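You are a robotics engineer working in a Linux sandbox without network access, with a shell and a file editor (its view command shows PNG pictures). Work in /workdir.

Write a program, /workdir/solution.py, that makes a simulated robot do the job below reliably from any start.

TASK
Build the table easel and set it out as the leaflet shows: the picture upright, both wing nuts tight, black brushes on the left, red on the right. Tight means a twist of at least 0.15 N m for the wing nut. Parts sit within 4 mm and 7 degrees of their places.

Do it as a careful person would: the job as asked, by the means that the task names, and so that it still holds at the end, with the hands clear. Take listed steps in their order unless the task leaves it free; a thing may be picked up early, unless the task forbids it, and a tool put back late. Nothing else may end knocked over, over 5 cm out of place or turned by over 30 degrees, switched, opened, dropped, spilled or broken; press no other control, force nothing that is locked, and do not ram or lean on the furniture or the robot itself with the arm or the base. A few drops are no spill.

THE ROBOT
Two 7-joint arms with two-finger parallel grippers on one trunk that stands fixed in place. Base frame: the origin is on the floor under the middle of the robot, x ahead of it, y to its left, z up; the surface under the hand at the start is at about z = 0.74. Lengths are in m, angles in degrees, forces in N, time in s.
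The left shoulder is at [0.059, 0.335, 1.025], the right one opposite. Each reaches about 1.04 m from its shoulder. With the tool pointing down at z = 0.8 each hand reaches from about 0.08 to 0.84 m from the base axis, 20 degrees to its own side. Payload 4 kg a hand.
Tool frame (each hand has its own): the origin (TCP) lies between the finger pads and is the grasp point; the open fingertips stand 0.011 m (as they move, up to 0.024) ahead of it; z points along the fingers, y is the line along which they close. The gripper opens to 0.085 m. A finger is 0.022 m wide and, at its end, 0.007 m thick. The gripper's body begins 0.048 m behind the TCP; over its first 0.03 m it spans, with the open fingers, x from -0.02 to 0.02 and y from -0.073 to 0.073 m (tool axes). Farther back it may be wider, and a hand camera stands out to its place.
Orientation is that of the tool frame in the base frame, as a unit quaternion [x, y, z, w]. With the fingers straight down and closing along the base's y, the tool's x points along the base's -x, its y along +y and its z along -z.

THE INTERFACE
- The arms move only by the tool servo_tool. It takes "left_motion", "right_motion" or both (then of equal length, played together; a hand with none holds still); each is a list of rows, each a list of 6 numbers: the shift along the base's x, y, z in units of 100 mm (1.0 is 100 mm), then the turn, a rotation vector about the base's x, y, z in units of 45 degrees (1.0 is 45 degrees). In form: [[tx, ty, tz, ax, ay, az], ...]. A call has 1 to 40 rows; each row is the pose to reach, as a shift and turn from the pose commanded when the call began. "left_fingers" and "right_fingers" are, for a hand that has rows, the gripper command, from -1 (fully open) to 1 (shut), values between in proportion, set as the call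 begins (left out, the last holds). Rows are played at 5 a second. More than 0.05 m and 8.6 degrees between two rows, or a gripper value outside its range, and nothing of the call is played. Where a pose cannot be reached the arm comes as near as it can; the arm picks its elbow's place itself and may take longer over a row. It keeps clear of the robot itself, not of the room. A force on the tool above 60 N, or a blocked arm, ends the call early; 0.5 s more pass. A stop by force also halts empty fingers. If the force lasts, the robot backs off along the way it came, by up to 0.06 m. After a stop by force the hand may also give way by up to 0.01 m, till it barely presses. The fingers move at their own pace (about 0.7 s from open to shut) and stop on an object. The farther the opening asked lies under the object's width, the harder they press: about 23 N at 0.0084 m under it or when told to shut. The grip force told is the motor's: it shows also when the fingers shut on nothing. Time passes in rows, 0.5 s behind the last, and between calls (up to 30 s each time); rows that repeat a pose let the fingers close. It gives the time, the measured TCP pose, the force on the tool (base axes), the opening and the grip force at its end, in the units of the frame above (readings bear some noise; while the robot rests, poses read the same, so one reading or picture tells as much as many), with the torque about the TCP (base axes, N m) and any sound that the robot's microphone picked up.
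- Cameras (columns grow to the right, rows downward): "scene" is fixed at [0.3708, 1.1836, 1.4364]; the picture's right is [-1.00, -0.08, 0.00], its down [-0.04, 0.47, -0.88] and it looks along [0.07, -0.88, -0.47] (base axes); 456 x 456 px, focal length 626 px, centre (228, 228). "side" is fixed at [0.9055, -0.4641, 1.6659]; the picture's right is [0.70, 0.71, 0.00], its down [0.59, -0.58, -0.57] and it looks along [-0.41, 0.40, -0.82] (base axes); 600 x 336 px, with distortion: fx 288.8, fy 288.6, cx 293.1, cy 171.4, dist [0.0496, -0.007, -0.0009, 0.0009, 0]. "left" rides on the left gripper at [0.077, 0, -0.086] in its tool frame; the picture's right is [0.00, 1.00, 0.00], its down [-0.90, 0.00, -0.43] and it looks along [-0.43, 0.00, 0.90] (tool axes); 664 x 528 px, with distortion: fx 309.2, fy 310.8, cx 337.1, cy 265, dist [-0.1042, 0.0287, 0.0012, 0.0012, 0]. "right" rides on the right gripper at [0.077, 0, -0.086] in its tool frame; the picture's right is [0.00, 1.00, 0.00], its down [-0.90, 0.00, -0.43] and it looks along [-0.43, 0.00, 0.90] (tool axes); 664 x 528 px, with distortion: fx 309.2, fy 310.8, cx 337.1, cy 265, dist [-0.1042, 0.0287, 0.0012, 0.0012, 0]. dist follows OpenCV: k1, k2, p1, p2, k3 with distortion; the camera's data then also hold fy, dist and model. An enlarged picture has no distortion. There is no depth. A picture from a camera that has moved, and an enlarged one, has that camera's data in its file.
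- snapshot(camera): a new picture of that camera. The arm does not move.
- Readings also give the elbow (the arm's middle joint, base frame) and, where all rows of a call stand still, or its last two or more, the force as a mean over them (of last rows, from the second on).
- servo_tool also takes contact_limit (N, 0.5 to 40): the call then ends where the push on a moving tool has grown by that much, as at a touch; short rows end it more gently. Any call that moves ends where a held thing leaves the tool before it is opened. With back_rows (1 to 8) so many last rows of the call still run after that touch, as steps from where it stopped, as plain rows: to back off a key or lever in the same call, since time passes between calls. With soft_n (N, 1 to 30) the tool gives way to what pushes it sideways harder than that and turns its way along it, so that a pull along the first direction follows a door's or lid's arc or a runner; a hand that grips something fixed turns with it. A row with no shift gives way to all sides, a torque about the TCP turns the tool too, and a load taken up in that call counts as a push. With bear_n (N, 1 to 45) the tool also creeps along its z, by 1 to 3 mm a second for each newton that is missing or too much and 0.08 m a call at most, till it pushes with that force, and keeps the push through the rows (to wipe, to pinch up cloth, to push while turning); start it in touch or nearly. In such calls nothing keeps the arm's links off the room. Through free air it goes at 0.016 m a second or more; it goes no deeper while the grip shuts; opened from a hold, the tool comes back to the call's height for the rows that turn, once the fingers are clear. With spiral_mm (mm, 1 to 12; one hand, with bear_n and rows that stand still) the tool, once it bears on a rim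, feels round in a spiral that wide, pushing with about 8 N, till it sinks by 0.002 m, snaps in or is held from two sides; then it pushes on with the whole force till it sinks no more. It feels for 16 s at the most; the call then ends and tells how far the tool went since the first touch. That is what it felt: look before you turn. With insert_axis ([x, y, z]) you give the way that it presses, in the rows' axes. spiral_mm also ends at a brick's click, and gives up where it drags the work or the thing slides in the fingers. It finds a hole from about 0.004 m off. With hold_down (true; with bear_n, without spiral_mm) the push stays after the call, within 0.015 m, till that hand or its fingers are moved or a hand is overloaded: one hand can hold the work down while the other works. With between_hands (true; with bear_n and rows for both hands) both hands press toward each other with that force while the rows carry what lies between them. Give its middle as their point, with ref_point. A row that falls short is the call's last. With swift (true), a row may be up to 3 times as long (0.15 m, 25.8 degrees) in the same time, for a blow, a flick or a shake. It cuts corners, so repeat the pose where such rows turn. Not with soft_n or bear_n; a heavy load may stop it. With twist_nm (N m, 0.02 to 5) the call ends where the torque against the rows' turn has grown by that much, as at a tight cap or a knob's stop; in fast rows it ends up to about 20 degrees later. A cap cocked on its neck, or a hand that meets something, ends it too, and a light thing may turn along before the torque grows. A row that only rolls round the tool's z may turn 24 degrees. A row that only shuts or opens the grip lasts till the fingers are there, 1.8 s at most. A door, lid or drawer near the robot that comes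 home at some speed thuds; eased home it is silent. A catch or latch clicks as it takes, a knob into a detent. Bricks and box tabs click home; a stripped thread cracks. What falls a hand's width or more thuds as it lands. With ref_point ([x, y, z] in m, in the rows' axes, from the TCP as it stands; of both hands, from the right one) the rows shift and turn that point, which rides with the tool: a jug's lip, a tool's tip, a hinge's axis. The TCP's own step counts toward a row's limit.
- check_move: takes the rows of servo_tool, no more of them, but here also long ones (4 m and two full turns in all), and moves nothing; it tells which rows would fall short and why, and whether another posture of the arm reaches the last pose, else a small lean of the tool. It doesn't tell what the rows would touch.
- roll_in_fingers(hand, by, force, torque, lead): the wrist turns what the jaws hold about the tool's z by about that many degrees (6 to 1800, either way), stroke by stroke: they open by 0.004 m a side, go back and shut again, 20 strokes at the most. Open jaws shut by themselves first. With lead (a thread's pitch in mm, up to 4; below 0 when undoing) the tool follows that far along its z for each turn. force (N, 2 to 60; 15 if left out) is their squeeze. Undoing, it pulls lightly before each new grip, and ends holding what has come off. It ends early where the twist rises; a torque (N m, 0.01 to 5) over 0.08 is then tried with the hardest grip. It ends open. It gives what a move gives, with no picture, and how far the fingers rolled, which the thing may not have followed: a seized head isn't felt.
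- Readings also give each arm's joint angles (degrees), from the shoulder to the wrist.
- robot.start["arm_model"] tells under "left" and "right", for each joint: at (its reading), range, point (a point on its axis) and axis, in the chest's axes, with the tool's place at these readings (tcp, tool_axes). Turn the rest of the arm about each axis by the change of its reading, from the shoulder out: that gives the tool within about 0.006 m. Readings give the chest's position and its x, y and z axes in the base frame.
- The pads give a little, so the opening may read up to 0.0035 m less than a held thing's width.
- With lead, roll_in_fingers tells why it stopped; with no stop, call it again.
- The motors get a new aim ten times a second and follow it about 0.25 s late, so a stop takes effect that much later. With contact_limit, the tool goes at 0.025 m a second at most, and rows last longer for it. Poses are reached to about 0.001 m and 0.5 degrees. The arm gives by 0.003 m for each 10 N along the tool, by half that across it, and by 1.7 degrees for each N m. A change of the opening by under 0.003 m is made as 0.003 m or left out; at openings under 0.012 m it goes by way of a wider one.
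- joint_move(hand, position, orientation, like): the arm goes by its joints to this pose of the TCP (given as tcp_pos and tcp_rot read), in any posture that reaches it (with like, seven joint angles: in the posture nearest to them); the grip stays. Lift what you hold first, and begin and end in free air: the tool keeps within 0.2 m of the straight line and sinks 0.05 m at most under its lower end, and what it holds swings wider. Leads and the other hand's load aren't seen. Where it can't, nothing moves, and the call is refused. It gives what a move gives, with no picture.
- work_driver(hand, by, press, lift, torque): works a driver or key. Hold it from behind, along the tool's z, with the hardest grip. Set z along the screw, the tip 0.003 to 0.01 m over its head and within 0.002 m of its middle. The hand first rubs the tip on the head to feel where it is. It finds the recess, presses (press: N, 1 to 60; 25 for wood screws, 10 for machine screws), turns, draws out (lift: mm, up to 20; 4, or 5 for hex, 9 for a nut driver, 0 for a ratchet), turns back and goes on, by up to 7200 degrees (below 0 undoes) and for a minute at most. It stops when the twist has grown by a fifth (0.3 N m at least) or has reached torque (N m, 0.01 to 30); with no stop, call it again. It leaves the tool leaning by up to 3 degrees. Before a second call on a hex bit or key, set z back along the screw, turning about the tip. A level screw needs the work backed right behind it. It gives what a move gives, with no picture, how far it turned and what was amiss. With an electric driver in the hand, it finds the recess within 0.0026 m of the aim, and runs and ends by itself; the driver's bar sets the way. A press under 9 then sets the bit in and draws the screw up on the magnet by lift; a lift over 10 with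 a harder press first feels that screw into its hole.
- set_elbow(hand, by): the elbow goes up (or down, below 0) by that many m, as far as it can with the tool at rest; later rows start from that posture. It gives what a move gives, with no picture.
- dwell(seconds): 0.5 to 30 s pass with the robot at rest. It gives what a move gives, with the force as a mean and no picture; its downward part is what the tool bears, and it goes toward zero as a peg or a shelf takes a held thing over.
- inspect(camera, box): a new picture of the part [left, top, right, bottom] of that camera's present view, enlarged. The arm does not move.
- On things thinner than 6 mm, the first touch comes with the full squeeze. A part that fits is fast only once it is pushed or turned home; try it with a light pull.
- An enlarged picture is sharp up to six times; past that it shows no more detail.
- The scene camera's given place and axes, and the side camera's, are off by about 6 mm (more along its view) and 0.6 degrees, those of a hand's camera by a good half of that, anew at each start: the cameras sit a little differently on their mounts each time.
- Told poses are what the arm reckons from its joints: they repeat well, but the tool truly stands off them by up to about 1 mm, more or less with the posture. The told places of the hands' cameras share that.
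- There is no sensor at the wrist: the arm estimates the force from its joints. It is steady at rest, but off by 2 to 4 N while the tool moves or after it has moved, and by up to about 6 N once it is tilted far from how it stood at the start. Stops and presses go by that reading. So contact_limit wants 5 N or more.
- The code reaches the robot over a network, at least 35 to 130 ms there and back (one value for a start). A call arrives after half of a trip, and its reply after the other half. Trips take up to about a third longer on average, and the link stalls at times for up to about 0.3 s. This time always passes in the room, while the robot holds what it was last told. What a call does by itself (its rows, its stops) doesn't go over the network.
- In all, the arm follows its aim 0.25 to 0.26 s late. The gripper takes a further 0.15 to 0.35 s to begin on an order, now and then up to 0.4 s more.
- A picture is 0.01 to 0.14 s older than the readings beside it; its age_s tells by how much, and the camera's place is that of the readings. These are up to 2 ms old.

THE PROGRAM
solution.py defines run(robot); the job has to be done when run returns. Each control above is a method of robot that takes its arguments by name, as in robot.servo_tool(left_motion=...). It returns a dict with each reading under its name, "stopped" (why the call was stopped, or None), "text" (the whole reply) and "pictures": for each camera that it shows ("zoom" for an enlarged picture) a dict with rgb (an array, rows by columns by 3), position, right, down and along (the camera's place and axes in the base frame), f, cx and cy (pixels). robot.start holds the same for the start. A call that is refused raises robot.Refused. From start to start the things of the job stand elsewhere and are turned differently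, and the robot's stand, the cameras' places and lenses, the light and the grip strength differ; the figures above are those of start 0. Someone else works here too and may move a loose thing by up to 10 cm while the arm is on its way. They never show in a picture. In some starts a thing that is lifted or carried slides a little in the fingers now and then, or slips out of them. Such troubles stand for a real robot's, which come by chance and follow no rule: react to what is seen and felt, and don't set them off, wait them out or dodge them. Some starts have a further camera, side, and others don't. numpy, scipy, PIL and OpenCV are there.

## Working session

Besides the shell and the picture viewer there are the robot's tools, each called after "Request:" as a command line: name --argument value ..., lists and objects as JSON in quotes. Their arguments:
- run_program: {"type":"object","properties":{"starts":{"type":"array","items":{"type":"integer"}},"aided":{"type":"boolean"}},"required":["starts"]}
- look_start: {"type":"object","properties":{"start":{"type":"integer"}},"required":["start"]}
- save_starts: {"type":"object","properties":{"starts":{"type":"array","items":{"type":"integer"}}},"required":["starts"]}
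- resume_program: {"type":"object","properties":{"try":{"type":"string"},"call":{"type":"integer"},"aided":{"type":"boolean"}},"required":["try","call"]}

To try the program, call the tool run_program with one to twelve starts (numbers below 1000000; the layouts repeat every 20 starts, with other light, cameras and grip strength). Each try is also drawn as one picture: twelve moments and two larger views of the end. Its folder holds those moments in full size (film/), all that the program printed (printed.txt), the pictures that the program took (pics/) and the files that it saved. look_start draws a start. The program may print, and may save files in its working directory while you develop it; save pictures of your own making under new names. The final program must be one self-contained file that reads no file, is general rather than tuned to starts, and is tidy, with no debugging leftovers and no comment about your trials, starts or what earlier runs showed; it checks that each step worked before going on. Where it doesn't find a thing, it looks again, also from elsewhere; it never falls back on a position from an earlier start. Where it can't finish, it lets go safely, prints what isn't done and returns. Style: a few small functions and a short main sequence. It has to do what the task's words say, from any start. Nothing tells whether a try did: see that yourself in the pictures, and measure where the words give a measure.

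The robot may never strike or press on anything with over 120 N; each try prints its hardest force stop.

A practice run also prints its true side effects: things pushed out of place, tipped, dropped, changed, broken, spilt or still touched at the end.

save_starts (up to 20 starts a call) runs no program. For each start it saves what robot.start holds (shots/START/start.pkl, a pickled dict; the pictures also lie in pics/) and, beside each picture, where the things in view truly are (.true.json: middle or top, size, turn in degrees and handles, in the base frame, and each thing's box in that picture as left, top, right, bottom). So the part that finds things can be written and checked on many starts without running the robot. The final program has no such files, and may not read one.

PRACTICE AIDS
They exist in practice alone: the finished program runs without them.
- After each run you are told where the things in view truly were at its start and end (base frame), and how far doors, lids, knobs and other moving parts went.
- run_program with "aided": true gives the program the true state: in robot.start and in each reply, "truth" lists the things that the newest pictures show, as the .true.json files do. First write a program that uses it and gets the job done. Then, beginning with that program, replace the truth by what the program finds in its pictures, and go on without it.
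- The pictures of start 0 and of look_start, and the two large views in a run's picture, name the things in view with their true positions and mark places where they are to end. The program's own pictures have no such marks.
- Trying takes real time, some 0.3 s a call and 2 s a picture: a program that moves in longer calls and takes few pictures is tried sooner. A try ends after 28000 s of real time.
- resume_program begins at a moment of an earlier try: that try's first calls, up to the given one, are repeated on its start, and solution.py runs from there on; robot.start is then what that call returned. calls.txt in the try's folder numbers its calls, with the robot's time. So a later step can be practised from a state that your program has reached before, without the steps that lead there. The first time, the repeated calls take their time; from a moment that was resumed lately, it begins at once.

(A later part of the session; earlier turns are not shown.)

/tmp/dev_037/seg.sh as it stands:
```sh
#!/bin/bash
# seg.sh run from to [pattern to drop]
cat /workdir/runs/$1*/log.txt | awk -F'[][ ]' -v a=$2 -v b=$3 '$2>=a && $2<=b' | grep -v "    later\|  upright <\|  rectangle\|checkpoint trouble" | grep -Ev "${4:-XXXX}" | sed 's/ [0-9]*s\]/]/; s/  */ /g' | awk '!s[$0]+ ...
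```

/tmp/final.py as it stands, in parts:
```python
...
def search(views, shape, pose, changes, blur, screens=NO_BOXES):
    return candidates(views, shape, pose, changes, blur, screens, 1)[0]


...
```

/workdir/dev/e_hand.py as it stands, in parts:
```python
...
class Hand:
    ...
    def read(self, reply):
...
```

```bash
cd /workdir; sed -n 365,432p runs/038_start131/log.txt | cut -c1-160; echo; sed -n 674,720p runs/038_start131/log.txt | cut -c1-160
```

```text
[493 785s] plan washer 1.1 2 right <0.0 -2.1 24.0|-116.4 -116.4 -20.5> <0.0 0.0 0.0|0.0 0.0 -30.0>
[493 785s] plan washer 1.11 2 right <0.0 -2.1 24.0|-116.4 -116.4 -20.5> <0.0 0.0 0.0|0.0 0.0 -30.0>
[503 803s]   group washer 1 inf <-0.3 0.2 0.1|-0.0 -0.0 -0.0> 1
[506 808s]   creep -0.21 None [-1.9 -1.2 -1. ]
[507 810s] gripped 17.9 18 [-1.9 -1.1 -1. ]
[509 811s] held washer <-0.2 -0.0 -0.2|0.0 -0.2 0.0> 0.885
[511 816s] held washer <-0.3 -0.0 -0.2|0.0 -0.1 0.0> 0.981
[512 816s]   group base 9 inf <0.1 -0.2 -0.0|-0.2 0.1 0.4> 0.431
[512 816s]   group base 9 inf <-0.3 3.3 0.1|0.2 0.0 -0.3> 0.562
[512 816s]   group upright 8 inf <0.0 -0.0 -0.0|0.0 -0.0 -0.1> 0.609
[513 818s] === checkpoint hover washer
[515 819s] aside [-20.4   -2.64 -17.23]
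[517 820s] held washer <-0.2 0.0 -0.2|-0.0 -0.1 -0.0> 0.962
[518 820s]   group base 9 inf <-0.8 -0.2 0.3|0.1 0.2 0.1> 0.674
[518 820s]   group base 9 inf <-0.0 -0.0 0.1|-0.0 0.0 -0.0> 0.687
[518 820s]   group upright 8 inf <0.1 -0.2 0.1|0.0 -0.0 -0.7> 0.659
[518 820s]   group base 9 0.085 <0.2 -0.1 0.3|0.0 -0.0 -0.1> 0.641
[518 820s]   stud <-0.1 -0.1 0.0|0.0 0.0 -0.0> 0.958
[520 824s] lined <0.6 -0.6 0.6|-0.0 0.1 0.0>
[522 829s]   * servo_tool stopped in row 18 (right hand): TOUCH
[522 829s]   creep 4.4 stop [-1.9 -0.5 -1. ]
[523 832s]   creep 3.98 None [-1.2 -0.7  3.5]
[523 832s] feed 7.98 <0.1 0.3 8.0|0.2 0.1 0.2>
[524 833s] tip -3.02
[526 835s] peck 0
[527 839s]   creep 3.89 None [0.4 0.1 3.1]
[527 839s] feed 8.89 <0.3 0.3 8.9|0.3 0.1 0.0>
[531 843s] peck 1
[532 847s]   * servo_tool stopped in row 15 (right hand): TOUCH
[532 847s]   creep 3.82 stop [-1.5 -0.5  0.1]
[533 849s]   * servo_tool stopped in row 8 (right hand): TOUCH
[533 849s]   creep 3.82 stop [-1.5  0.1  0. ]
[534 851s]   creep 3.71 None [-1.   0.2  4.2]
[534 851s] feed 8.71 <0.5 0.6 8.7|0.3 0.1 -0.2>
[536 854s] peck 2
[537 858s]   * servo_tool stopped in row 15 (right hand): TOUCH
[537 858s]   creep 3.62 stop [-0.1 -0.2  0.3]
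[538 860s]   creep 3.42 None [0.4 0.  4.5]
[538 860s] feed 8.42 <-0.1 0.3 8.4|0.4 0.0 -0.1>
[541 862s] aside [-20.37  -2.66 -17.26]
[543 864s] held washer <-0.6 0.1 -0.2|-0.0 0.1 -0.0> 0.654
[544 864s]   group base 9 inf <0.1 0.4 -0.1|0.3 0.4 0.1> 0.723
[544 864s]   group upright 8 inf <-0.1 0.1 0.0|0.0 0.2 0.6> 0.776
[544 864s]   group base 9 0.085 <-0.0 0.0 -0.0|-0.0 0.0 0.0> 0.783
[544 864s]   stud <-0.8 0.5 0.0|0.0 -0.0 -0.0> 0.958
[546 866s] lined <0.2 0.0 -0.2|0.0 0.5 0.2>
[548 872s]   creep 0.664 None [-2.3 -2.  -1.9]
[548 872s] feed 4.66 <0.4 0.6 4.7|0.2 -0.0 0.3>
[549 873s] tip -6.34
[552 876s] peck 3
[553 880s]   creep 0.447 None [-2.7 -1.5  0.3]
[553 880s] feed 5.45 <-0.0 -0.1 5.5|0.2 -0.0 0.3>
[554 881s]   creep 0.447 None [-2.5 -1.6  0.7]
[554 881s] feed 5.45 <-0.0 -0.1 5.5|0.2 -0.0 0.3>
[557 883s]   group base 10 inf <0.4 -0.6 0.1|0.1 0.3 -0.2> 0.597
[557 883s]   group base 10 inf <-0.1 0.0 0.1|0.0 0.1 -0.0> 0.628
[557 883s]   group upright 9 inf <-0.0 0.0 0.0|0.0 -0.0 -0.2> 0.719
[557 883s] seated washer <0.4 0.3 0.0|0.0 -0.0 -0.0> 0.712
[572 911s]   group base 10 inf <0.8 0.8 0.7|0.3 0.3 0.5> 0.748
[572 911s]   group upright 9 inf <0.1 0.0 0.0|0.0 -0.0 -0.0> 0.761
[572 911s] seated2 washer <0.4 -0.5 0.5|-0.1 0.5 0.0> 0.412
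[572 911s] TROUBLE washer the washer is not where it was
[572 911s] === checkpoint trouble
[578 920s]   group base 10 inf <-0.0 -0.1 0.7|0.2 0.3 0.0> 0.749
[578 920s]   group upright 9 inf <-0.0 -0.0 0.0|-0.0 0.0 0.0> 0.763
[578 920s] seated2 washer <-0.8 0.3 0.7|0.5 -0.2 0.0> 0.454
[586 936s] recognise washer <577.8 32.6 763.4|10.5 -23.4 74.7> [] [] 1.01
[586 936s] recognise washer <579.0 31.5 761.6|-1.4 -28.3 74.5> [] [] -1.56

[1080 1730s] === checkpoint hover washer
[1082 1731s] aside [-20.31  -2.75 -17.32]
[1084 1733s] held washer <-0.1 0.0 -0.1|-0.0 -0.1 -0.0> 1
[1085 1733s]   group base 9 inf <-0.8 -0.4 -0.0|0.3 0.4 -0.0> 0.686
[1085 1733s]   group base 9 inf <-0.1 0.0 -0.1|0.0 0.0 0.0> 0.699
[1085 1733s]   group upright 8 inf <-0.1 -0.0 -0.0|-0.0 0.1 0.2> 0.691
[1085 1733s]   group base 9 0.085 <0.0 0.0 -0.0|0.0 0.0 -0.0> 0.68
[1085 1733s]   stud <0.4 1.2 0.0|0.0 0.0 -0.0> 0.778
[1087 1736s] lined <0.0 1.4 -0.9|-0.2 0.2 -0.1>
[1089 1742s]   creep 3.06 None [ 1.3 -1.3  3.3]
[1089 1742s] feed 7.06 <-0.2 -0.4 7.1|0.4 -0.1 -0.1>
[1090 1743s] tip -3.94
[1091 1744s] peck 0
[1092 1748s]   * servo_tool stopped in row 14 (right hand): TOUCH
[1092 1748s]   creep 5.17 stop [ 0.9  0.1 -1.7]
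[1093 1750s]   * servo_tool stopped in row 10 (right hand): TOUCH
[1093 1750s]   creep 5.08 stop [-0.1 -0.1 -1.7]
[1094 1752s]   * servo_tool stopped in row 10 (right hand): TOUCH
[1094 1752s]   creep 5.06 stop [-0.1  0.6 -1.4]
[1094 1752s] feed 10.1 <0.1 0.0 10.1|0.1 -0.3 0.2>
[1096 1755s] peck 1
[1097 1758s]   * servo_tool stopped in row 15 (right hand): TOUCH
[1097 1758s]   creep 5.36 stop [-1.6  0.5 -2.1]
[1098 1760s]   * servo_tool stopped in row 8 (right hand): TOUCH
[1098 1760s]   creep 5.19 stop [-1.2  0.3 -2.1]
[1099 1762s]   * servo_tool stopped in row 8 (right hand): TOUCH
[1099 1762s]   creep 5.37 stop [-1.6  0.2 -0.9]
[1099 1762s] feed 10.4 <0.4 0.2 10.4|-0.4 -0.0 -0.1>
[1103 1767s] peck 2
[1104 1770s]   * servo_tool stopped in row 11 (right hand): TOUCH
[1104 1770s]   creep 6.67 stop [-1.6 -0.9 -0.6]
[1105 1772s]   * servo_tool stopped in row 8 (right hand): TOUCH
[1105 1772s]   creep 5.66 stop [-2.5 -1.9 -1.3]
[1106 1774s]   creep 5.04 None [-2.1 -1.4  3.8]
[1106 1774s] feed 10 <-0.0 -0.3 10.1|0.6 -0.1 0.1>
[1109 1777s] aside [-20.36  -2.81 -17.25]
[1111 1778s] held washer <-0.0 -0.1 0.2|0.0 0.2 0.0> 0.904
[1112 1778s]   group base 9 inf <0.1 -0.4 0.0|0.3 0.4 0.0> 0.614
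[1112 1778s]   group base 9 inf <-0.0 0.0 -0.0|0.0 0.0 0.0> 0.623
[1112 1778s]   group upright 8 inf <-0.1 0.0 -0.0|0.0 -0.2 -0.9> 0.676
[1112 1778s]   group base 9 0.085 <-0.0 0.0 -0.1|0.0 0.0 0.1> 0.639
[1112 1778s]   stud <-0.7 -1.3 0.0|0.0 -0.0 -0.0> 0.972
[1114 1782s] lined <0.7 -2.0 -0.1|0.2 -0.1 0.1>
[1116 1787s]   creep 2.32 None [-0.5 -0.3  2. ]
[1116 1787s] feed 6.32 <0.3 -1.0 6.3|-0.0 -0.3 -0.2>
[1117 1788s] tip -4.68
[1120 1792s] peck 3
```

```bash
cd /workdir; python3 - <<'E'
import glob,re
import numpy as np
# washer/nut tips and the held pose after
rows=[]
for f in sorted(glob.glob('runs/03[5-8]_*/log.txt')):
    L=open(f).read().split('\n')
    kind=None
    for i,l in enumerate(L):
        m=re.search(r'checkpoint hover (\w+)',l)
        if m: kind=m.group(1)
        m=re.search(r'\] tip (\S+)',l)
        if m:
            # number of pecks before next tip/checkpoint
            n=0;res=''
            for l2 in L[i+1:]:
                if '] peck' in l2: n+=1
                if '] tip' in l2: res='again';break
                if 'TROUBLE' in l2: res='trouble';break
                if 'checkpoint' in l2: res='done';break
            rows.append((kind,float(m.group(1)),n,res,f.split('/')[1]))
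for k in ('washer','nut'):
    r=[x for x in rows if x[0]==k]
    t=np.array([x[1] for x in r])
    print(k,len(r),np.percentile(t,[0,5,25,50,75,95,100]).round(2))
    print([ (round(x[1],1),x[2],x[3],x[4]) for x in r if x[2]>1 or x[3]!='done' or x[1]<-2.2])
E
```

```text
washer 90 [-6.34 -3.05 -1.3  -0.7  -0.31  0.37  1.52]
[(-1.1, 3, 'again', '035_start72'), (-1.6, 3, 'done', '035_start73'), (-3.5, 1, 'done', '036_start89'), (-3.1, 1, 'done', '036_start90'), (-2.4, 1, 'done', '038_start127'), (-3.0, 3, 'again', '038_start131'), (-6.3, 1, 'trouble', '038_start131'), (-3.9, 3, 'again', '038_start131'), (-4.7, 3, 'again', '038_start131'), (0.1, 3, 'again', '038_start131'), (-1.2, 3, 'again', '038_start131'), (-0.2, 3, 'again', '038_start131'), (-0.2, 3, 'trouble', '038_start131')]
nut 85 [-6.99 -4.23 -1.29 -0.55 -0.05  0.82  1.83]
[(0.1, 1, 'trouble', '035_start62'), (-0.9, 1, 'trouble', '035_start78'), (-2.3, 1, 'done', '036_start81'), (-0.7, 1, 'trouble', '036_start82'), (-3.5, 3, 'again', '036_start82'), (-6.4, 1, 'trouble', '036_start82'), (0.5, 3, 'again', '036_start85'), (0.5, 3, 'again', '036_start85'), (0.8, 3, 'again', '036_start85'), (0.4, 3, 'again', '036_start85'), (1.8, 3, 'again', '036_start85'), (-2.7, 3, 'again', '036_start89'), (-7.0, 1, 'trouble', '036_start96'), (-0.3, 1, 'trouble', '036_start97'), (-4.4, 3, 'again', '037_start102'), (-6.5, 3, 'again', '037_start102'), (-6.2, 2, 'done', '037_start102'), (-0.1, 1, 'trouble', '037_start114'), (-0.0, 1, 'trouble', '038_start127'), (0.1, 2, 'done', '038_start130')]
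```

```bash
cd /workdir; cat dev/offstate.py; cat dev/droptest.py; cat dev/offsim.py
```

```text
# helper: offline continuation from a saved state
import sys; ARG=sys.argv[1:]; sys.argv=['x','lib']+[a for a in ARG if a=='-v']
exec(open('/workdir/dev/offsim.py').read())
_push=push
def push(b,p): OUT.append('PUSH'); return _push(b,p)
def from_state(run,k):
    global R
    D=load_run(run); R=Fake(int(run.split('start')[1])%20); b=Bench(R); st=dict(D['states'][k]); st['hands']={}; restore(b,st); b.parts+=b.lost; b.lost=[]
    for h in b.hands.values(): h.park()
    return b
def attempt(b,k,patience=10):
    global OUT,PATIENCE
    OUT=[]; LOG.clear(); t=time.time(); PATIENCE=patience
    try: do_step(b,*STEPS[k]); res='ok'
    except Trouble as e: res='FAIL '+str(e)
    print(res,'cpu %.0f'%(time.time()-t),' '.join(OUT),[str(l[2])[:30] for l in LOG if l[0]=='TROUBLE'][:2],flush=True)
# droptest.py seed0 count [-v] [kind]: a part lies somewhere after a fall; can the step still be done?
import sys; ARG=sys.argv[1:]; sys.argv=['x','lib']+[a for a in ARG if a=='-v']
exec(open('/workdir/dev/offsim.py').read())
_push=push
def push(b,p): OUT.append('PUSH'); return _push(b,p)
ONLY=[a for a in ARG[2:] if a!='-v']
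def case(seed):
    global R
    rng=np.random.default_rng(seed); n=int(rng.integers(20)); k=int(rng.integers(len(STEPS)))
    while ONLY and STEPS[k][0] not in ONLY: k=int(rng.integers(len(STEPS)))
    R=Fake(n); b=Bench(R); b.parts,b.clutter=world(n)
    for kind,colour,seat in STEPS[:k]:
        p=[p for p in b.all(kind) if p.seat is None and p.colour==colour][0]; p.pose=seat_of(b,seat); p.seat=seat; p.fast=True
    kind,colour,seat=STEPS[k]; p=[p for p in b.all(kind) if p.seat is None and p.colour==colour][0]; b.parts.remove(p)
    where=rng.choice([0,0,0,.5,1]); c=p.middle*(1-where)+place_of(b.base.pose@seat)*where; L=FOOTPRINTS[kind][1]
    for t in range(400):
        q=c+rng.normal(0,.03+t*.0002,3); r=int(rng.integers(len(RESTS[kind]))); f=shift(q[0],q[1],TABLE)@rz(rng.uniform(0,360) if L<100 or kind in('upright','brush') else yaw_of(p.pose)+rng.normal(0,20))
        f=bedded(b,f,L) if L>100 else moved(f,(b.floor(q[None])[0]-TABLE)*Z); P=f@RESTS[kind][r]
        if clearance(moved(P,.002*Z)@p.shape.boxes,b.screens())>0: break
    p.pose=p.lay=P; b.add(p); b.clutter=NO_BOXES
    for o in [o for o in b.all(kind) if o is not p and o.seat is None and o.colour==colour]: o.colour='other'
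    return b,n,k,p,r,where
if __name__=='x' and ARG and ARG[0]!='lib':
  for seed in range(int(ARG[0]),int(ARG[0])+int(ARG[1])):
    b,n,k,p,r,where=case(seed); OUT=[]; LOG.clear(); t=time.time(); P=p.pose
    for h in b.hands.values(): h.park()
    PATIENCE=10
    try: do_step(b,*STEPS[k]); res='ok'
    except Trouble as e: res='FAIL '+str(e)
    except Exception as e: res='EXC '+repr(e)
    print(seed,'L%d'%n,STEPS[k][0],'rest',r,'w',where,fmt(P),res,'cpu %.0f'%(time.time()-t),' '.join(OUT),[str(l[2])[:30] for l in LOG if l[0]=='TROUBLE'][:2],flush=True)
# offline kinematic run of the whole job: offsim.py [-v] n..
import sys; A=sys.argv[1:]; __name__='x'
exec(open('/workdir/dev/plantest.py').read()); exec(open('/workdir/dev/fake.py').read())
SEED=int(os.environ.get('SEED',0)); NUTS=pickle.load(open('/workdir/dev/nuts.pkl','rb')) if os.path.exists('/workdir/dev/nuts.pkl') else {}
Hand.look=_look; checkpoint=lambda *a:0; LOG=[]
def trace(*a):
    LOG.append(a)
    if '-v' in A and a[0] in ('plan','TROUBLE','hold','short','stroke'): print('  ',*map(fmt,a))
refine=lambda views,shape,pose,*a,**k:(pose,1.0); relocate=refine
see_stud=lambda *a:0; see_nut=lambda *a:90
_press=press_peg_home
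def press_peg_home(*a):
    OUT.append('hold %s%.1f'%[l for l in LOG if l[0]=='hold'][-1][1:3]+'%+.0f'%([l for l in LOG if l[0]=='hold'][-1][3]*100))
    try: _press(*a)
    except Lost: pass
def tighten(fork): OUT.append('fork %s%.0f'%(fork.hand.side[0],np.linalg.norm(fork.lean))); return True
PLACES={0:[(.405,-.238),(.487,-.478)],1:[(.32,-.215),(.37,-.42)],2:[(.475,-.347),(.415,-.545)],5:[(.33,-.275),(.275,-.213)],6:[(.44,-.497),(.32,-.397)],12:[(.455,-.64),(.24,-.372)],16:[(.2,-.263),(.205,-.367)],17:[(.455,-.21),(.435,-.453)]}
View.__init__.__defaults__; _take=take
def take(hand,part,grip,then):
    _f=hand.fingers
    def f(o):
        if o==0: R.width[hand.side]=grip.width
        _f(o)
    hand.fingers=f
    try: _take(hand,part,grip,then)
    finally: del hand.fingers
    OUT.append('%s %s%.1f'%(part.kind[:3],hand.side[0],[l for l in LOG if l[0]=='plan' and len(l)>5 and l[5] is grip.pose][-1][2]))
_drive=Hand.drive
def drive(self,*a):
    gap=self.gap_finder(); g=[]; R.watch=lambda s,T:g.append(gap(T)); _drive(self,*a); R.watch=None
    if min(g)<0.002: OUT.append('[gap %.0f]'%(min(g)*1000))
Hand.drive=drive
def world(n):
    b=make(n); T=truth(n); bar=T['easel clamp bar'][0]; rng=np.random.default_rng(n+SEED)
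    if n in (1,5,6,17): b.all('clamp bar')[0].pose=shift(*bar[:2],.74+.005*(n==6))@rz(bar[3])@RESTS['clamp bar'][0]
    for p,c in zip(b.all('brush'),('black','red','black','red')): p.colour=c
    t=b.all('small tray')[0].pose
    def lie(xy):
        for k in range(200):
            q=np.array([*xy,0])+rng.normal(0,.0002*k,3)*(1,1,0); P=shift(q[0],q[1],b.floor(q[None])[0])@rz(rng.uniform(0,360))@RESTS['nut'][rng.integers(1,4)]
            if clearance(moved(P,.003*Z)@SHAPES['nut'].boxes,b.screens())>.001: return P
    for P in NUTS.get(n,{}).get('nuts') or [lie(xy) for xy in PLACES.get(n,[carry(t,(-.12,.04,0))[:2],carry(t,(-.06,-.17,0))[:2]])]: b.parts.append(Part('nut',P))
    return b.parts,NUTS.get(n,{}).get('clutter',NO_BOXES)
if 'lib' not in A:
  for n in [int(a) for a in A if a[0]!='-']:
    R=Fake(n); b=Bench(R); b.parts,b.clutter=world(n); OUT=[]; t=time.time()
    for h in b.hands.values(): h.park()
    x0=place_of(b.base.pose); R.width={s:.042 for s in SIDES if 0}; _g=grasp
    def grasp(hand,part,grip,then):
        _f=hand.fingers
        def f(o):
            if o==0: R.width[hand.side]=grip.width
            _f(o)
        hand.fingers=f
        try: _g(hand,part,grip,then)
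        finally: del hand.fingers
    bring_within_reach(b); grasp=_g; OUT.append('pull %s'%np.round((place_of(b.base.pose)-x0)[:2]*1000))
    for kind,colour,seat in STEPS:
        k=len(LOG); skip=any(a[1:] in ('nuts','pegs') for a in A) and '-'+kind+'s' not in A
        try: ok=not skip and not do_step(b,kind,colour,seat)
        except Trouble as e: ok=False
        OUT+=['T:'+str(l[2])[:30] for l in LOG[k:] if l[0]=='TROUBLE'][:2]
        if not ok:
            OUT+=[kind+' FAIL']*(not skip); p=[p for p in b.all(kind) if p.seat is None and p.colour==colour][0]; p.pose=seat_of(b,seat); p.seat=seat; p.fast=True
            for h in b.hands.values(): h.load=None
    print(n,'cpu %.0f sim %.0f swing %.0f calls %d'%(time.time()-t,R.t,R.swing,R.n),' '.join(OUT),flush=True)
```

```bash
cd /workdir; cat dev/tools.py; cat dev/sub.py; W=150 bash dev/seg.sh 038_start130 1085 1300 "recognise" | head -50
```

```text
import sys, pickle, glob, os
for f in sorted(glob.glob('/workdir/dev/[a-z]_*.py')):
    exec(compile(open(f).read(),f,'exec'))
exec(open('/workdir/dev/devtail.py').read())
np.set_printoptions(precision=2, suppress=True, linewidth=200)
def draw(view, items, k=1, img=None):
    im = cv2.resize(np.ascontiguousarray(view.rgb[:,:,::-1]),None,fx=k,fy=k,interpolation=cv2.INTER_CUBIC) if img is None else img
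    for shape,pose in items:
        P,T=view.contour(shape,pose)
        for u,v in view.project(carry(pose,P)):
            cv2.circle(im,(int(round(((u+.5)*k-.5)*16)),int(round(((v+.5)*k-.5)*16))),16,(255,0,255),-1,cv2.LINE_AA,4)
    return im
def sheet(ims, cols, w=None, out='/tmp/a.png'):
    if w: ims=[cv2.resize(i,(w,int(i.shape[0]*w/i.shape[1])),interpolation=cv2.INTER_AREA) for i in ims]
    w=max(i.shape[1] for i in ims); h=max(i.shape[0] for i in ims); rows=(len(ims)+cols-1)//cols
    M=np.zeros((rows*h,cols*w,3),np.uint8)
    for i,im in enumerate(ims): M[(i//cols)*h:(i//cols)*h+im.shape[0],(i%cols)*w:(i%cols)*w+im.shape[1]]=im
    cv2.imwrite(out,M)
def ortho(view, frame, xr, yr, res):
    xs=np.arange(xr[1],xr[0],-res); ys=np.arange(yr[1],yr[0],-res)
    G=np.stack(np.meshgrid(xs,ys,indexing='ij'),-1); G=np.concatenate([G,np.zeros_like(G[...,:1])],-1)*MM
    im=np.ascontiguousarray(view.sample(view.rgb,view.project(carry(frame,G)))[:,:,::-1])
    for x in np.arange(np.ceil(xr[0]/20)*20,xr[1],20):
        r=min(im.shape[0]-1,int((xr[1]-x)/res)); im[r,::4]=(255,255,0); cv2.putText(im,f'{x:.0f}',(0,r),0,.35,(255,0,0))
    for y in np.arange(np.ceil(yr[0]/20)*20,yr[1],20):
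        c=min(im.shape[1]-1,int((yr[1]-y)/res)); im[::4,c]=(255,255,0); cv2.putText(im,f'{y:.0f}',(c,10),0,.35,(255,0,0))
    return im
def fit_dims(views, build, par, free, mounts=(), reaches=(5,4,3,2,1.5,1,1,.7,.7), per_view=0.0, quiet=False):
    """build(par)->[(shape,pose)]; free names; mounts: arrays adjusted in place; per_view: sigma mm of own camera offsets"""
    par=dict(par); base=[v.mount for v in views]; own=np.zeros((len(views),6))
    m0=[m.copy() for m in mounts]
    def setx(x):
        p=dict(par); p.update(zip(free,x[:len(free)])); k=len(free)
        for m in mounts: m[:]=x[k:k+6]; k+=6
        for i,v in enumerate(views): v.mount=base[i]+(x[k+6*i:k+6*i+6] if per_view else 0)
        return p
    x=np.r_[[par[k] for k in free],*mounts,own.ravel() if per_view else []]
    w0=np.r_[[1/20]*len(free),*[[1/4]*3+[1/.5]*3]*len(mounts),([1/per_view]*3+[1/(per_view*.15)]*3)*len(views) if per_view else []]
    x0=x.copy()
    for reach in reaches:
        items=build(setx(x)); M=[]
        for vi,v in enumerate(views):
            for ii,(s,T) in enumerate(items):
                P,D=v.contour(s,T,np.concatenate([NO_BOXES]+[T2@s2.boxes for jj,(s2,T2) in enumerate(items) if jj!=ii])); A=s.contour(carry(inv(T),place_of(v.pose)))[0]; idx=np.array([np.abs(A-p_).sum(1).argmin() for p_ in P],int)
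                if len(P)==0: continue
                px,n,sc=v.edge_pixels(T,P,D); off,st=v.find_edges(px,n,np.maximum(reach*sc,2))
                ok=st>0.05
                M.append((vi,ii,idx[ok],(px+n*off[:,None])[ok],n[ok],sc[ok]))
        def res(x,items=None,only=None,r0=None):
            p=setx(x); items=items or build(p); out=[]
            for j,(vi,ii,idx,q,n,sc) in enumerate(M):
                if only is not None and vi!=only: out.append(r0[j]); continue
                s,T=items[ii]; v=views[vi]
                P=s.contour(carry(inv(T),place_of(v.pose)))[0][idx]
                out.append(((v.project(carry(T,P))-q)*n).sum(1)/sc)
            return out
        R0=res(x); r=np.concatenate(R0); nf=len(free); nm=nf+6*len(mounts)
        J=np.stack([(np.concatenate(res(x+1e-3*np.eye(len(x))[k],None if k<nf else items,(k-nm)//6 if k>=nm else None,R0))-r)/1e-3 for k in range(len(x))],1)
        d=np.zeros(len(x))
        for it in range(12):
            e=r+J@d; c=max(reach*(0.6 if it<4 else .25),.2); w=1/(1+(e/c)**2)**2/0.3**2
            d=np.linalg.solve(J.T@(J*w[:,None])+np.diag(w0**2),-J.T@(w*r)-w0**2*(x-x0))
        x=x+d
    p=setx(x); e=r+J@d
    if not quiet:
        print('n',len(e),'inl',np.mean(abs(e)<.3).round(2),'med',np.median(abs(e)).round(3)); print({k:round(float(p[k]),2) for k in free}); print(*mounts)
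    fit_dims.own=x[nm:].reshape(-1,6)
    for i,v in enumerate(views): v.mount=base[i]
    return p
def tool_of(rd,s):
    T=shift(*rd[s+'_tcp_pos']); T[:3,:3]=Rotation.from_quat(rd[s+'_tcp_rot']).as_matrix(); return T
import json
CAMT=shift(.077,0,-.086)@turn([-19.93,-19.93,88.4])
def from_run(run,n,mount):
    j=json.load(open(f'/workdir/runs/{run}/pics/{n}.json')); j['rgb']=cv2.imread(f'/workdir/runs/{run}/pics/{n}.png')[:,:,::-1]
    return View(j,mount)
def hit(v,px,frame):
    o=carry(inv(frame),place_of(v.pose)); d=v.rays(px)@frame[:3,:3]
    return (o+d*(-o[2]/d[:,2:]))*1000

def draw_boxes(view,boxes,im,k=1,col=(0,255,0)):
    C=corners_of(boxes).reshape(-1,8,3)
    for c in C:
        for a in range(8):
            for b in (1,2,4):
                if a&b: continue
                P=np.linspace(c[a],c[a|b],8)
                if carry(inv(view.pose),P)[:,2].min()<0.01: continue
                cv2.polylines(im,[((view.project(P)+.5)*k).astype(np.int32)],False,col,1,cv2.LINE_AA)
    return im
import types
def load_run(run):
    d=(glob.glob(f'/workdir/runs/{run}') or sorted(glob.glob(f'/workdir/runs/{run}*')))[0]; D=pickle.load(open(d+'/dev.pkl','rb')); D['dir']=d
    return D
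def bench_at(D,st):
    b=Bench(types.SimpleNamespace(start=D['start'])); restore(b,st)
    for s,h in b.hands.items():
        h.opening=st['hands'][s]['opening']; h.joints=st['hands'][s]['joints']; h.told=h.pose@inv(h.bias)
    return b
def view_at(D,n,mount=None):
    l=[l for l in D['looks'] if l['n']==n][0]
    f=sorted(glob.glob(D['dir']+'/pics/*.png'),key=lambda f:int(f.split('/')[-1].split('_')[0]))[-len(D['looks']):][[l['n'] for l in D['looks']].index(n)]; j=json.load(open(f[:-3]+'json')); j['rgb']=cv2.imread(f)[:,:,::-1]
    v=View(j,l['state']['hands'][l['side']]['mount'] if mount is None else mount,l['screens']); v.side=l['side']; v.n=n; v.state=l['state']
    return v
def views_of(D):
    st=D['states'][max(D['states'])] if D['states'] else D['looks'][-1]['state']
    return [view_at(D,l['n'],st['hands'][l['side']]['mount']) for l in D['looks']]
def sub(f,a,b,c=1):
    f='/workdir/dev/'+f; s=open(f).read(); assert a in s,(f,a); open(f,'w').write(s.replace(a,b) if c==0 else s.replace(a,b,c))
def between(f,a,b,new):
    f='/workdir/dev/'+f; s=open(f).read(); i=s.index(a); j=s.index(b,i) if b else len(s); open(f,'w').write(s[:i]+new+s[j:])
[1085] plan nut 2.37 1 left <0.0 4.7 29.1|111.6 -111.6 27.8> <0.0 0.0 0.0|0.0 0.0 100.0>
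[1092] group nut 1 inf <-1.8 -0.6 0.1|-0.1 0.1 0.1> 1
[1096] creep -0.399 None [-0.8 0. 1.8]
[1097] gripped 14.4 14 [-0.7 -0.1 1.9]
[1099] held nut <0.1 -0.0 -0.1|-0.1 -0.1 -0.1> 0.969
[1102] * joint_move heard: thud / stopped (left hand): the held thing left the tool; the commanded pose is now the measured one
[1103] TROUBLE nut the nut is not where it was
[1104] TROUBLE nut there is no room for the hand
```

```bash
cd /workdir; grep -n -i "force\|overload\|blocked" runs/038_start124/log.txt | grep -v TOUCH | head; grep -c . runs/038_start124/log.txt; for r in runs/03[78]_*; do echo $r $(grep -i "\* " $r/log.txt | grep -v TOUCH | grep -i "stopped" | sed 's/ [0-9]*s\]/]/' | cut -c1-90 | head -3 | tr '\n' ';'); done | cut -c1-330
```

```text
764:[963 1834s]   * servo_tool stops so far: 1, the hardest at 60 N / stopped in row 2 (left hand): the force on the tool passed its limit at 60 N (the readings are from after the stop); the commanded pose is now the measured one
1544
runs/037_start102
runs/037_start103 [1025] NOTES.md __pycache__ dev pics runs shots solution.py start0 servo_tool stopped in row 2 (right hand): the held thing left the tool; the com;
runs/037_start106 [781] NOTES.md __pycache__ dev pics runs shots solution.py start0 servo_tool stopped in row 2 (left hand): the held thing left the tool; the comma;
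runs/037_start108
runs/037_start109
runs/037_start111 [1195] NOTES.md __pycache__ dev pics runs shots solution.py start0 servo_tool stopped in row 2 (right hand): the held thing left the tool; the com;
runs/037_start112 [895] NOTES.md __pycache__ dev pics runs shots solution.py start0 servo_tool stopped in row 3 (right hand): the held thing left the tool; the comm;[1132] NOTES.md __pycache__ dev pics runs shots solution.py start0 servo_tool stopped in row 3 (right hand): the held thing left the tool; the com;
runs/037_start114
runs/037_start116 [587] NOTES.md __pycache__ dev pics runs shots solution.py start0 servo_tool stopped in row 12 (right hand): the held thing left the tool; the com;
runs/037_start117 [276] NOTES.md __pycache__ dev pics runs shots solution.py start0 servo_tool stopped in row 3 (right hand): the held thing left the tool; the comm;
runs/037_start118
runs/037_start80 [886] NOTES.md __pycache__ dev pics runs shots solution.py start0 servo_tool stopped in row 3 (right hand): the held thing left the tool; the comm;
runs/038_start108 [379] NOTES.md __pycache__ dev pics runs shots solution.py start0 servo_tool stopped in row 4 (left hand): the held thing left the tool; the comma;[991] NOTES.md __pycache__ dev pics runs shots solution.py start0 servo_tool stopped in row 3 (left hand): the held thing left the tool; the comma;[1047] NOTES.md __
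runs/038_start121 [362] NOTES.md __pycache__ dev pics runs shots solution.py start0 servo_tool stopped in row 5 (left hand): the held thing left the tool; the comma;
runs/038_start124 [847] NOTES.md __pycache__ dev pics runs shots solution.py start0 servo_tool stopped in row 3 (left hand): the held thing left the tool; the comma;[963] NOTES.md __pycache__ dev pics runs shots solution.py start0 servo_tool stops so far: 1, the hardest at 60 N / stopped in row 2 (left hand): ;
runs/038_start125
runs/038_start127 [743] NOTES.md __pycache__ dev pics runs shots solution.py start0 servo_tool stopped in row 3 (right hand): the held thing left the tool; the comm;[1101] NOTES.md __pycache__ dev pics runs shots solution.py start0 servo_tool stopped in row 2 (right hand): the held thing left the tool; the com;
runs/038_start128 [797] NOTES.md __pycache__ dev pics runs shots solution.py start0 servo_tool stopped in row 3 (left hand): the held thing left the tool; the comma;[1057] NOTES.md __pycache__ dev pics runs shots solution.py start0 servo_tool stopped in row 3 (left hand): the held thing left the tool; the comm;
runs/038_start130 [1102] NOTES.md __pycache__ dev pics runs shots solution.py start0 joint_move heard: thud / stopped (left hand): the held thing left the tool; the;
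runs/038_start131
runs/038_start133 [1360] NOTES.md __pycache__ dev pics runs shots solution.py start0 servo_tool stopped in row 3 (left hand): the held thing left the tool; the comm;
runs/038_start135
runs/038_start138 [541] NOTES.md __pycache__ dev pics runs shots solution.py start0 joint_move heard: thud / stopped (right hand): the held thing left the tool; the;
runs/038_start139 [1074] NOTES.md __pycache__ dev pics runs shots solution.py start0 servo_tool stopped in row 9 (right hand): the held thing left the tool; the com;grep: runs/037_start108/log.txt: No such file or directory
```

```bash
cd /workdir; sed -n 735,785p runs/038_start124/log.txt | grep -v "later" | cut -c1-190
```

```text
[925 1722s] plan nut 5.42 26 left <-20.8 0.0 18.2|0.0 105.0 -0.0> <363.6 -95.2 740.0|-0.0 -0.0 -90.0>
[932 1751s]   group nut 1 inf <1.3 1.6 -0.1|0.1 0.0 -1.6> 0.833
[932 1751s] TROUBLE nut the nut is not where it was
[932 1751s] === checkpoint trouble
[940 1765s]   group nut 1 inf <0.9 2.2 -0.1|-0.0 0.0 0.3> 0.653
[945 1774s] recognise nut <366.6 -41.9 748.5|-60.2 83.9 86.0> [0.93 0.92] [0.21 0.35] 2.04
[945 1774s] recognise nut <366.5 -42.2 749.3|-62.0 81.2 80.0> [0.48 0.93] [0.26 0.34] 3.57
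[945 1774s] recognise nut <366.6 -41.9 748.5|-59.9 84.4 86.6> [0.93 0.92] [0.21 0.36] 1.82
[945 1774s] recognise nut <366.6 -42.0 749.1|-62.1 80.6 80.3> [0.5  0.92] [0.26 0.33] 3.49
[945 1774s] plan nut inf 0
[945 1774s] plan nut inf 0
[945 1774s] plan nut inf 0
[945 1774s] plan nut 6.63 81 left <-16.1 6.2 14.2|19.3 103.4 -14.7> <498.6 204.8 746.1|-0.0 -0.0 -90.0>
[955 1822s]   group nut 1 inf <-1.7 -0.7 -0.1|0.0 -0.0 -1.8> 0.857
[959 1829s]   creep 0.267 None [ 0.3  0.6 -1. ]
[960 1830s] floor 4 [-0.16  0.35 -1.8 ] [-1.3  0.4  3. ]
[962 1833s] gripped 30.8 32 [0.9 3.4 2.7]
[963 1834s]   * servo_tool stops so far: 1, the hardest at 60 N / stopped in row 2 (left hand): the force on the tool passed its limit at 60 N (the readings are from after the stop); the com
[964 1836s]   * dwell stops so far: 1, the hardest at 60 N
[964 1836s] TROUBLE nut the nut has turned in the fingers
[964 1836s] === checkpoint trouble
[965 1838s]   * servo_tool stops so far: 1, the hardest at 60 N
[966 1838s] held nut <-6.2 -0.3 11.9|0.2 -14.4 0.1> 0.712
[966 1838s] SLID
[966 1838s] plan nut inf 0
[966 1838s] plan nut 1.77 26 left <0.2 31.3 17.8|89.9 90.3 -52.7> <363.6 -95.2 740.0|0.0 0.0 0.0>
[967 1848s]   * servo_tool stops so far: 1, the hardest at 60 N
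[968 1848s] held nut <-0.0 -0.0 0.1|-0.1 -0.1 0.1> 0.763
[969 1850s]   * servo_tool stops so far: 1, the hardest at 60 N
[970 1853s]   * servo_tool stops so far: 1, the hardest at 60 N
[970 1853s]   creep 0.269 None [-0.1 -0.4 -2. ]
[970 1853s] feed 0.269 <0.2 0.1 0.2|0.0 0.1 -0.3>
[971 1854s]   * servo_tool stops so far: 1, the hardest at 60 N
[972 1856s]   * servo_tool stops so far: 1, the hardest at 60 N
[972 1856s] === checkpoint set down nut
[972 1856s] plan nut 2 11 right <0.0 -3.8 28.3|-122.0 -122.0 -10.7> <0.0 0.0 0.0|0.0 0.0 -20.0>
[973 1862s]   * joint_move stops so far: 1, the hardest at 60 N
[974 1865s]   * joint_move stops so far: 1, the hardest at 60 N
```

```bash
cd /workdir; mkdir -p /tmp/dev_038; cp dev/*.py /tmp/dev_038/; python3 - <<'E'
import glob,re
import numpy as np
S={}
for f in sorted(glob.glob('runs/03[6-8]_*/log.txt')):
    for l in open(f):
        m=re.search(r'\] held ([a-z ]+) <.*> (\S+)',l)
        if m: S.setdefault(m.group(1),[]).append(float(m.group(2)))
for k,v in S.items(): print(k,len(v),np.percentile(v,[0,2,10,25,50]).round(2))
E
cat dev/a_geometry.py | sed -n 1,245p | grep -n "^def \|^class " ; cat dev/c_kin.py
```

```text
upright 395 [0.82 0.86 0.9  0.92 0.95]
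peg 281 [0.58 0.67 0.72 0.77 0.83]
ledge 247 [0.78 0.86 0.88 0.9  0.94]
picture 141 [0.58 0.77 0.88 0.91 0.93]
clamp bar 169 [0.71 0.77 0.84 0.88 0.91]
head rail 168 [0.81 0.89 0.92 0.95 0.97]
washer 204 [0.65 0.81 0.87 0.9  0.92]
nut 368 [0.24 0.43 0.62 0.88 0.94]
palette 102 [0.83 0.86 0.9  0.91 0.94]
pot 203 [0.72 0.76 0.8  0.83 0.89]
brush 507 [0.74 0.84 0.9  0.93 0.96]
20:def shift(x=0.0, y=0.0, z=0.0):
26:def turn(vector):
32:def rx(angle):
36:def ry(angle):
40:def rz(angle):
44:def nudge(six):
51:def place_of(pose):
55:def turn_of(pose):
59:def yaw_of(pose):
63:def apart(a, b):
68:def moved(pose, by):
73:def line(a, b, step, angle=8.0):
81:def path_through(poses, step, angle=8.0):
85:def length_of(poses):
89:def pointing(yaw, tilt):
94:def carry(pose, points):
98:def around(pose, radius):
102:def unit(vectors):
107:def wrap(angle):
111:class Shape:
210:def corners_of(boxes):
215:def hidden(eye, points, boxes):
227:def clearance(some, others, enough=0.03):
238:def distance_to(boxes, points):
# ----------------------------------------------------------------------------------------------
# The arm's joints
# ----------------------------------------------------------------------------------------------
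WRIST = 0.3095      # how far the wrist lies behind the TCP
JOINT_STIFFNESS = np.array([900, 600, 600, 600, 500, 500, 500])     # N m a radian
BEARABLE = 12.0     # the most strain that a way is planned with
EASY_RANGE = np.array([(-125, -60, -135, 2, -175, -10, -175), (125, 126, 135, 145, 175, 117, 175)])


class Chain:
    """Kinematics of one arm, worked for many postures at once."""

    def __init__(self, start, side):
        model = start['arm_model'][side]
        chest = shift(*start['chest position'])
        chest[:3, :3] = np.array(start['chest axes']).T
        self.at = np.array(model['at'])
        self.low, self.high = np.array(model['range']).T
        self.low, self.high = np.maximum(self.low, EASY_RANGE[0]), np.minimum(self.high, EASY_RANGE[1])
        self.points = carry(chest, model['point'])
        self.axes = unit(np.array(model['axis']) @ chest[:3, :3].T)
        self.twists = np.zeros((7, 4, 4))
        self.twists[:, :3, :3] = np.cross(np.eye(3), self.axes[:, None])
        self.twists[:, :3, 3] = np.cross(self.points, self.axes)
        self.tool = chest @ shift(*model['tcp'])
        self.tool[:3, :3] = Rotation.from_matrix(chest[:3, :3] @ np.array(model['tool_axes']).T).as_matrix()
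        self.column = self.points[1] - np.outer((0, 0.08, 0.16), Z)
        self.avoid = self.column * (1, -1, 1)       # points along the other arm
        self.tops = np.zeros((0, 3))                # the tops of tall things
        spread = np.random.default_rng(0).uniform(-1, 1, (48, 7))
        self.seeds = (0, 30, 0, 80, 0, 60, 0) + spread * (70, 20, 90, 25, 130, 25, 170)

    def forward(self, postures):
        """The tool's poses, and the joints' places and axes."""
        angles = np.radians(np.atleast_2d(postures) - self.at).T[:, :, None, None]
        twists = self.twists[:, None]
        steps = np.eye(4) + np.sin(angles) * twists + (1 - np.cos(angles)) * (twists @ twists)
        poses = np.stack(list(itertools.accumulate(steps, np.matmul)), 1)
        places, axes = ((poses[..., :3, :3] @ values[..., None])[..., 0] for values in (self.points, self.axes))
        return poses[:, -1] @ self.tool, places + poses[..., :3, 3], axes

    def solve(self, goal, postures, rounds=14):
        """Each posture moved as little as need be to bring the tool to the goal, and whether that worked."""
        postures = np.array(postures, float)
        for _ in range(rounds):
            poses, places, axes = self.forward(postures)
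            twist = Rotation.from_matrix(goal[:3, :3] @ poses[:, :3, :3].transpose(0, 2, 1)).as_rotvec()
            error = np.c_[goal[:3, 3] - poses[:, :3, 3], 0.3 * twist]
            if np.abs(error).max() < 0.1 * MM:
                break
            jacobian = np.concatenate([np.cross(axes, poses[:, None, :3, 3] - places), 0.3 * axes], 2)
            square = jacobian.transpose(0, 2, 1) @ jacobian + 1e-4 * np.eye(6)
            step = np.degrees(jacobian @ np.linalg.solve(square, error[..., None]))[..., 0]
            postures += step / np.maximum(1, np.abs(step).max(axis=1, keepdims=True) / 35)
        return postures, np.linalg.norm(error, axis=1) < 1 * MM

    def give(self, posture, force):
        """How far a force on the tool pushes it aside, as the joints yield."""
        pose, places, axes = (values[0] for values in self.forward(posture))
        levers = np.cross(axes, place_of(pose) - places)
        return (levers @ force / JOINT_STIFFNESS) @ levers

    def limbs(self, postures):
        """Points along the arm from the shoulder to the gripper; the sixth is the elbow."""
        places = self.forward(postures)[1][:, [1, 3, 5, 6]]
        steps = [np.linspace(places[:, k], places[:, k + 1], count, endpoint=False) for k, count in enumerate((5, 4, 2))]
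        return np.concatenate(steps + [places[None, :, 3]]).transpose(1, 0, 2)

    def strain(self, postures):
        """A cost for postures: joints near their ends, an elbow low or swung inward, the other arm or things near."""
        room = np.minimum(postures - self.low, self.high - postures)
        limbs = self.limbs(postures)
        inward = (self.points[0, 1] - limbs[:, 5, 1]) * np.sign(self.points[0, 1])
        gap, over = (np.linalg.norm(some[:, :, None] - others, axis=3).min(axis=(1, 2), initial=1)
                     for some, others in ((limbs, self.avoid), (limbs[:, 5:10], self.tops)))
        excess = np.c_[2 - room / 12, (6 - room) / 1.2, (1.3 - limbs[:, 5, 2]) / 0.14, (inward - 0.1) / 0.12,
                       (0.19 - gap) / 0.04, (0.135 - gap) / 0.003, (0.12 - over) / 0.014, (13 - np.abs(postures[:, 1])) / 6]
        return (np.maximum(0, excess) ** 2).sum(axis=1)

    def track(self, postures, poses, limit=BEARABLE):
        """Where postures end up as the tool is servoed through the poses, and the most strain on the way."""
        postures = np.array(postures, float, ndmin=2)
        worst = np.zeros(len(postures))
        for pose in poses:
            going = np.isfinite(worst)
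            if going.any():
                postures[going], reached = self.solve(pose, postures[going])
                strain = np.maximum(worst[going], self.strain(postures[going]))
                worst[going] = np.where(reached & (strain < limit), strain, np.inf)
        return postures, worst

    def may_reach(self, poses):
        """A quick test: is the wrist neither too near to the shoulder nor too far from it?"""
        distances = np.linalg.norm(np.array([carry(pose, -WRIST * Z) for pose in poses]) - self.points[1], axis=1)
        return 0.25 < distances.min() and distances.max() < 0.735

    def postures_for(self, poses, near):
        """Unlike postures at the first pose from which the tool can go through the others, each with its cost."""
        first = wrap(self.solve(poses[0], np.vstack([near, self.seeds]), rounds=22)[0])
        costs = self.track(first, path_through(poses, 0.1, 20))[1] + np.abs(first - near) @ (3, 3, 2, 2, 1, 1, 1) / 500
        found = []
        while np.isfinite(costs.min()) and len(found) < 3:
            found.append((costs.min(), first[costs.argmin()]))
            costs[np.abs(first - found[-1][1]).max(axis=1) < 50] = np.inf
        return found

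    def effort(self, poses, near):
        """The cost of going through the poses in the best posture."""
        found = self.may_reach(poses) and self.postures_for(poses, near)
        return found[0][0] if found else np.inf
```

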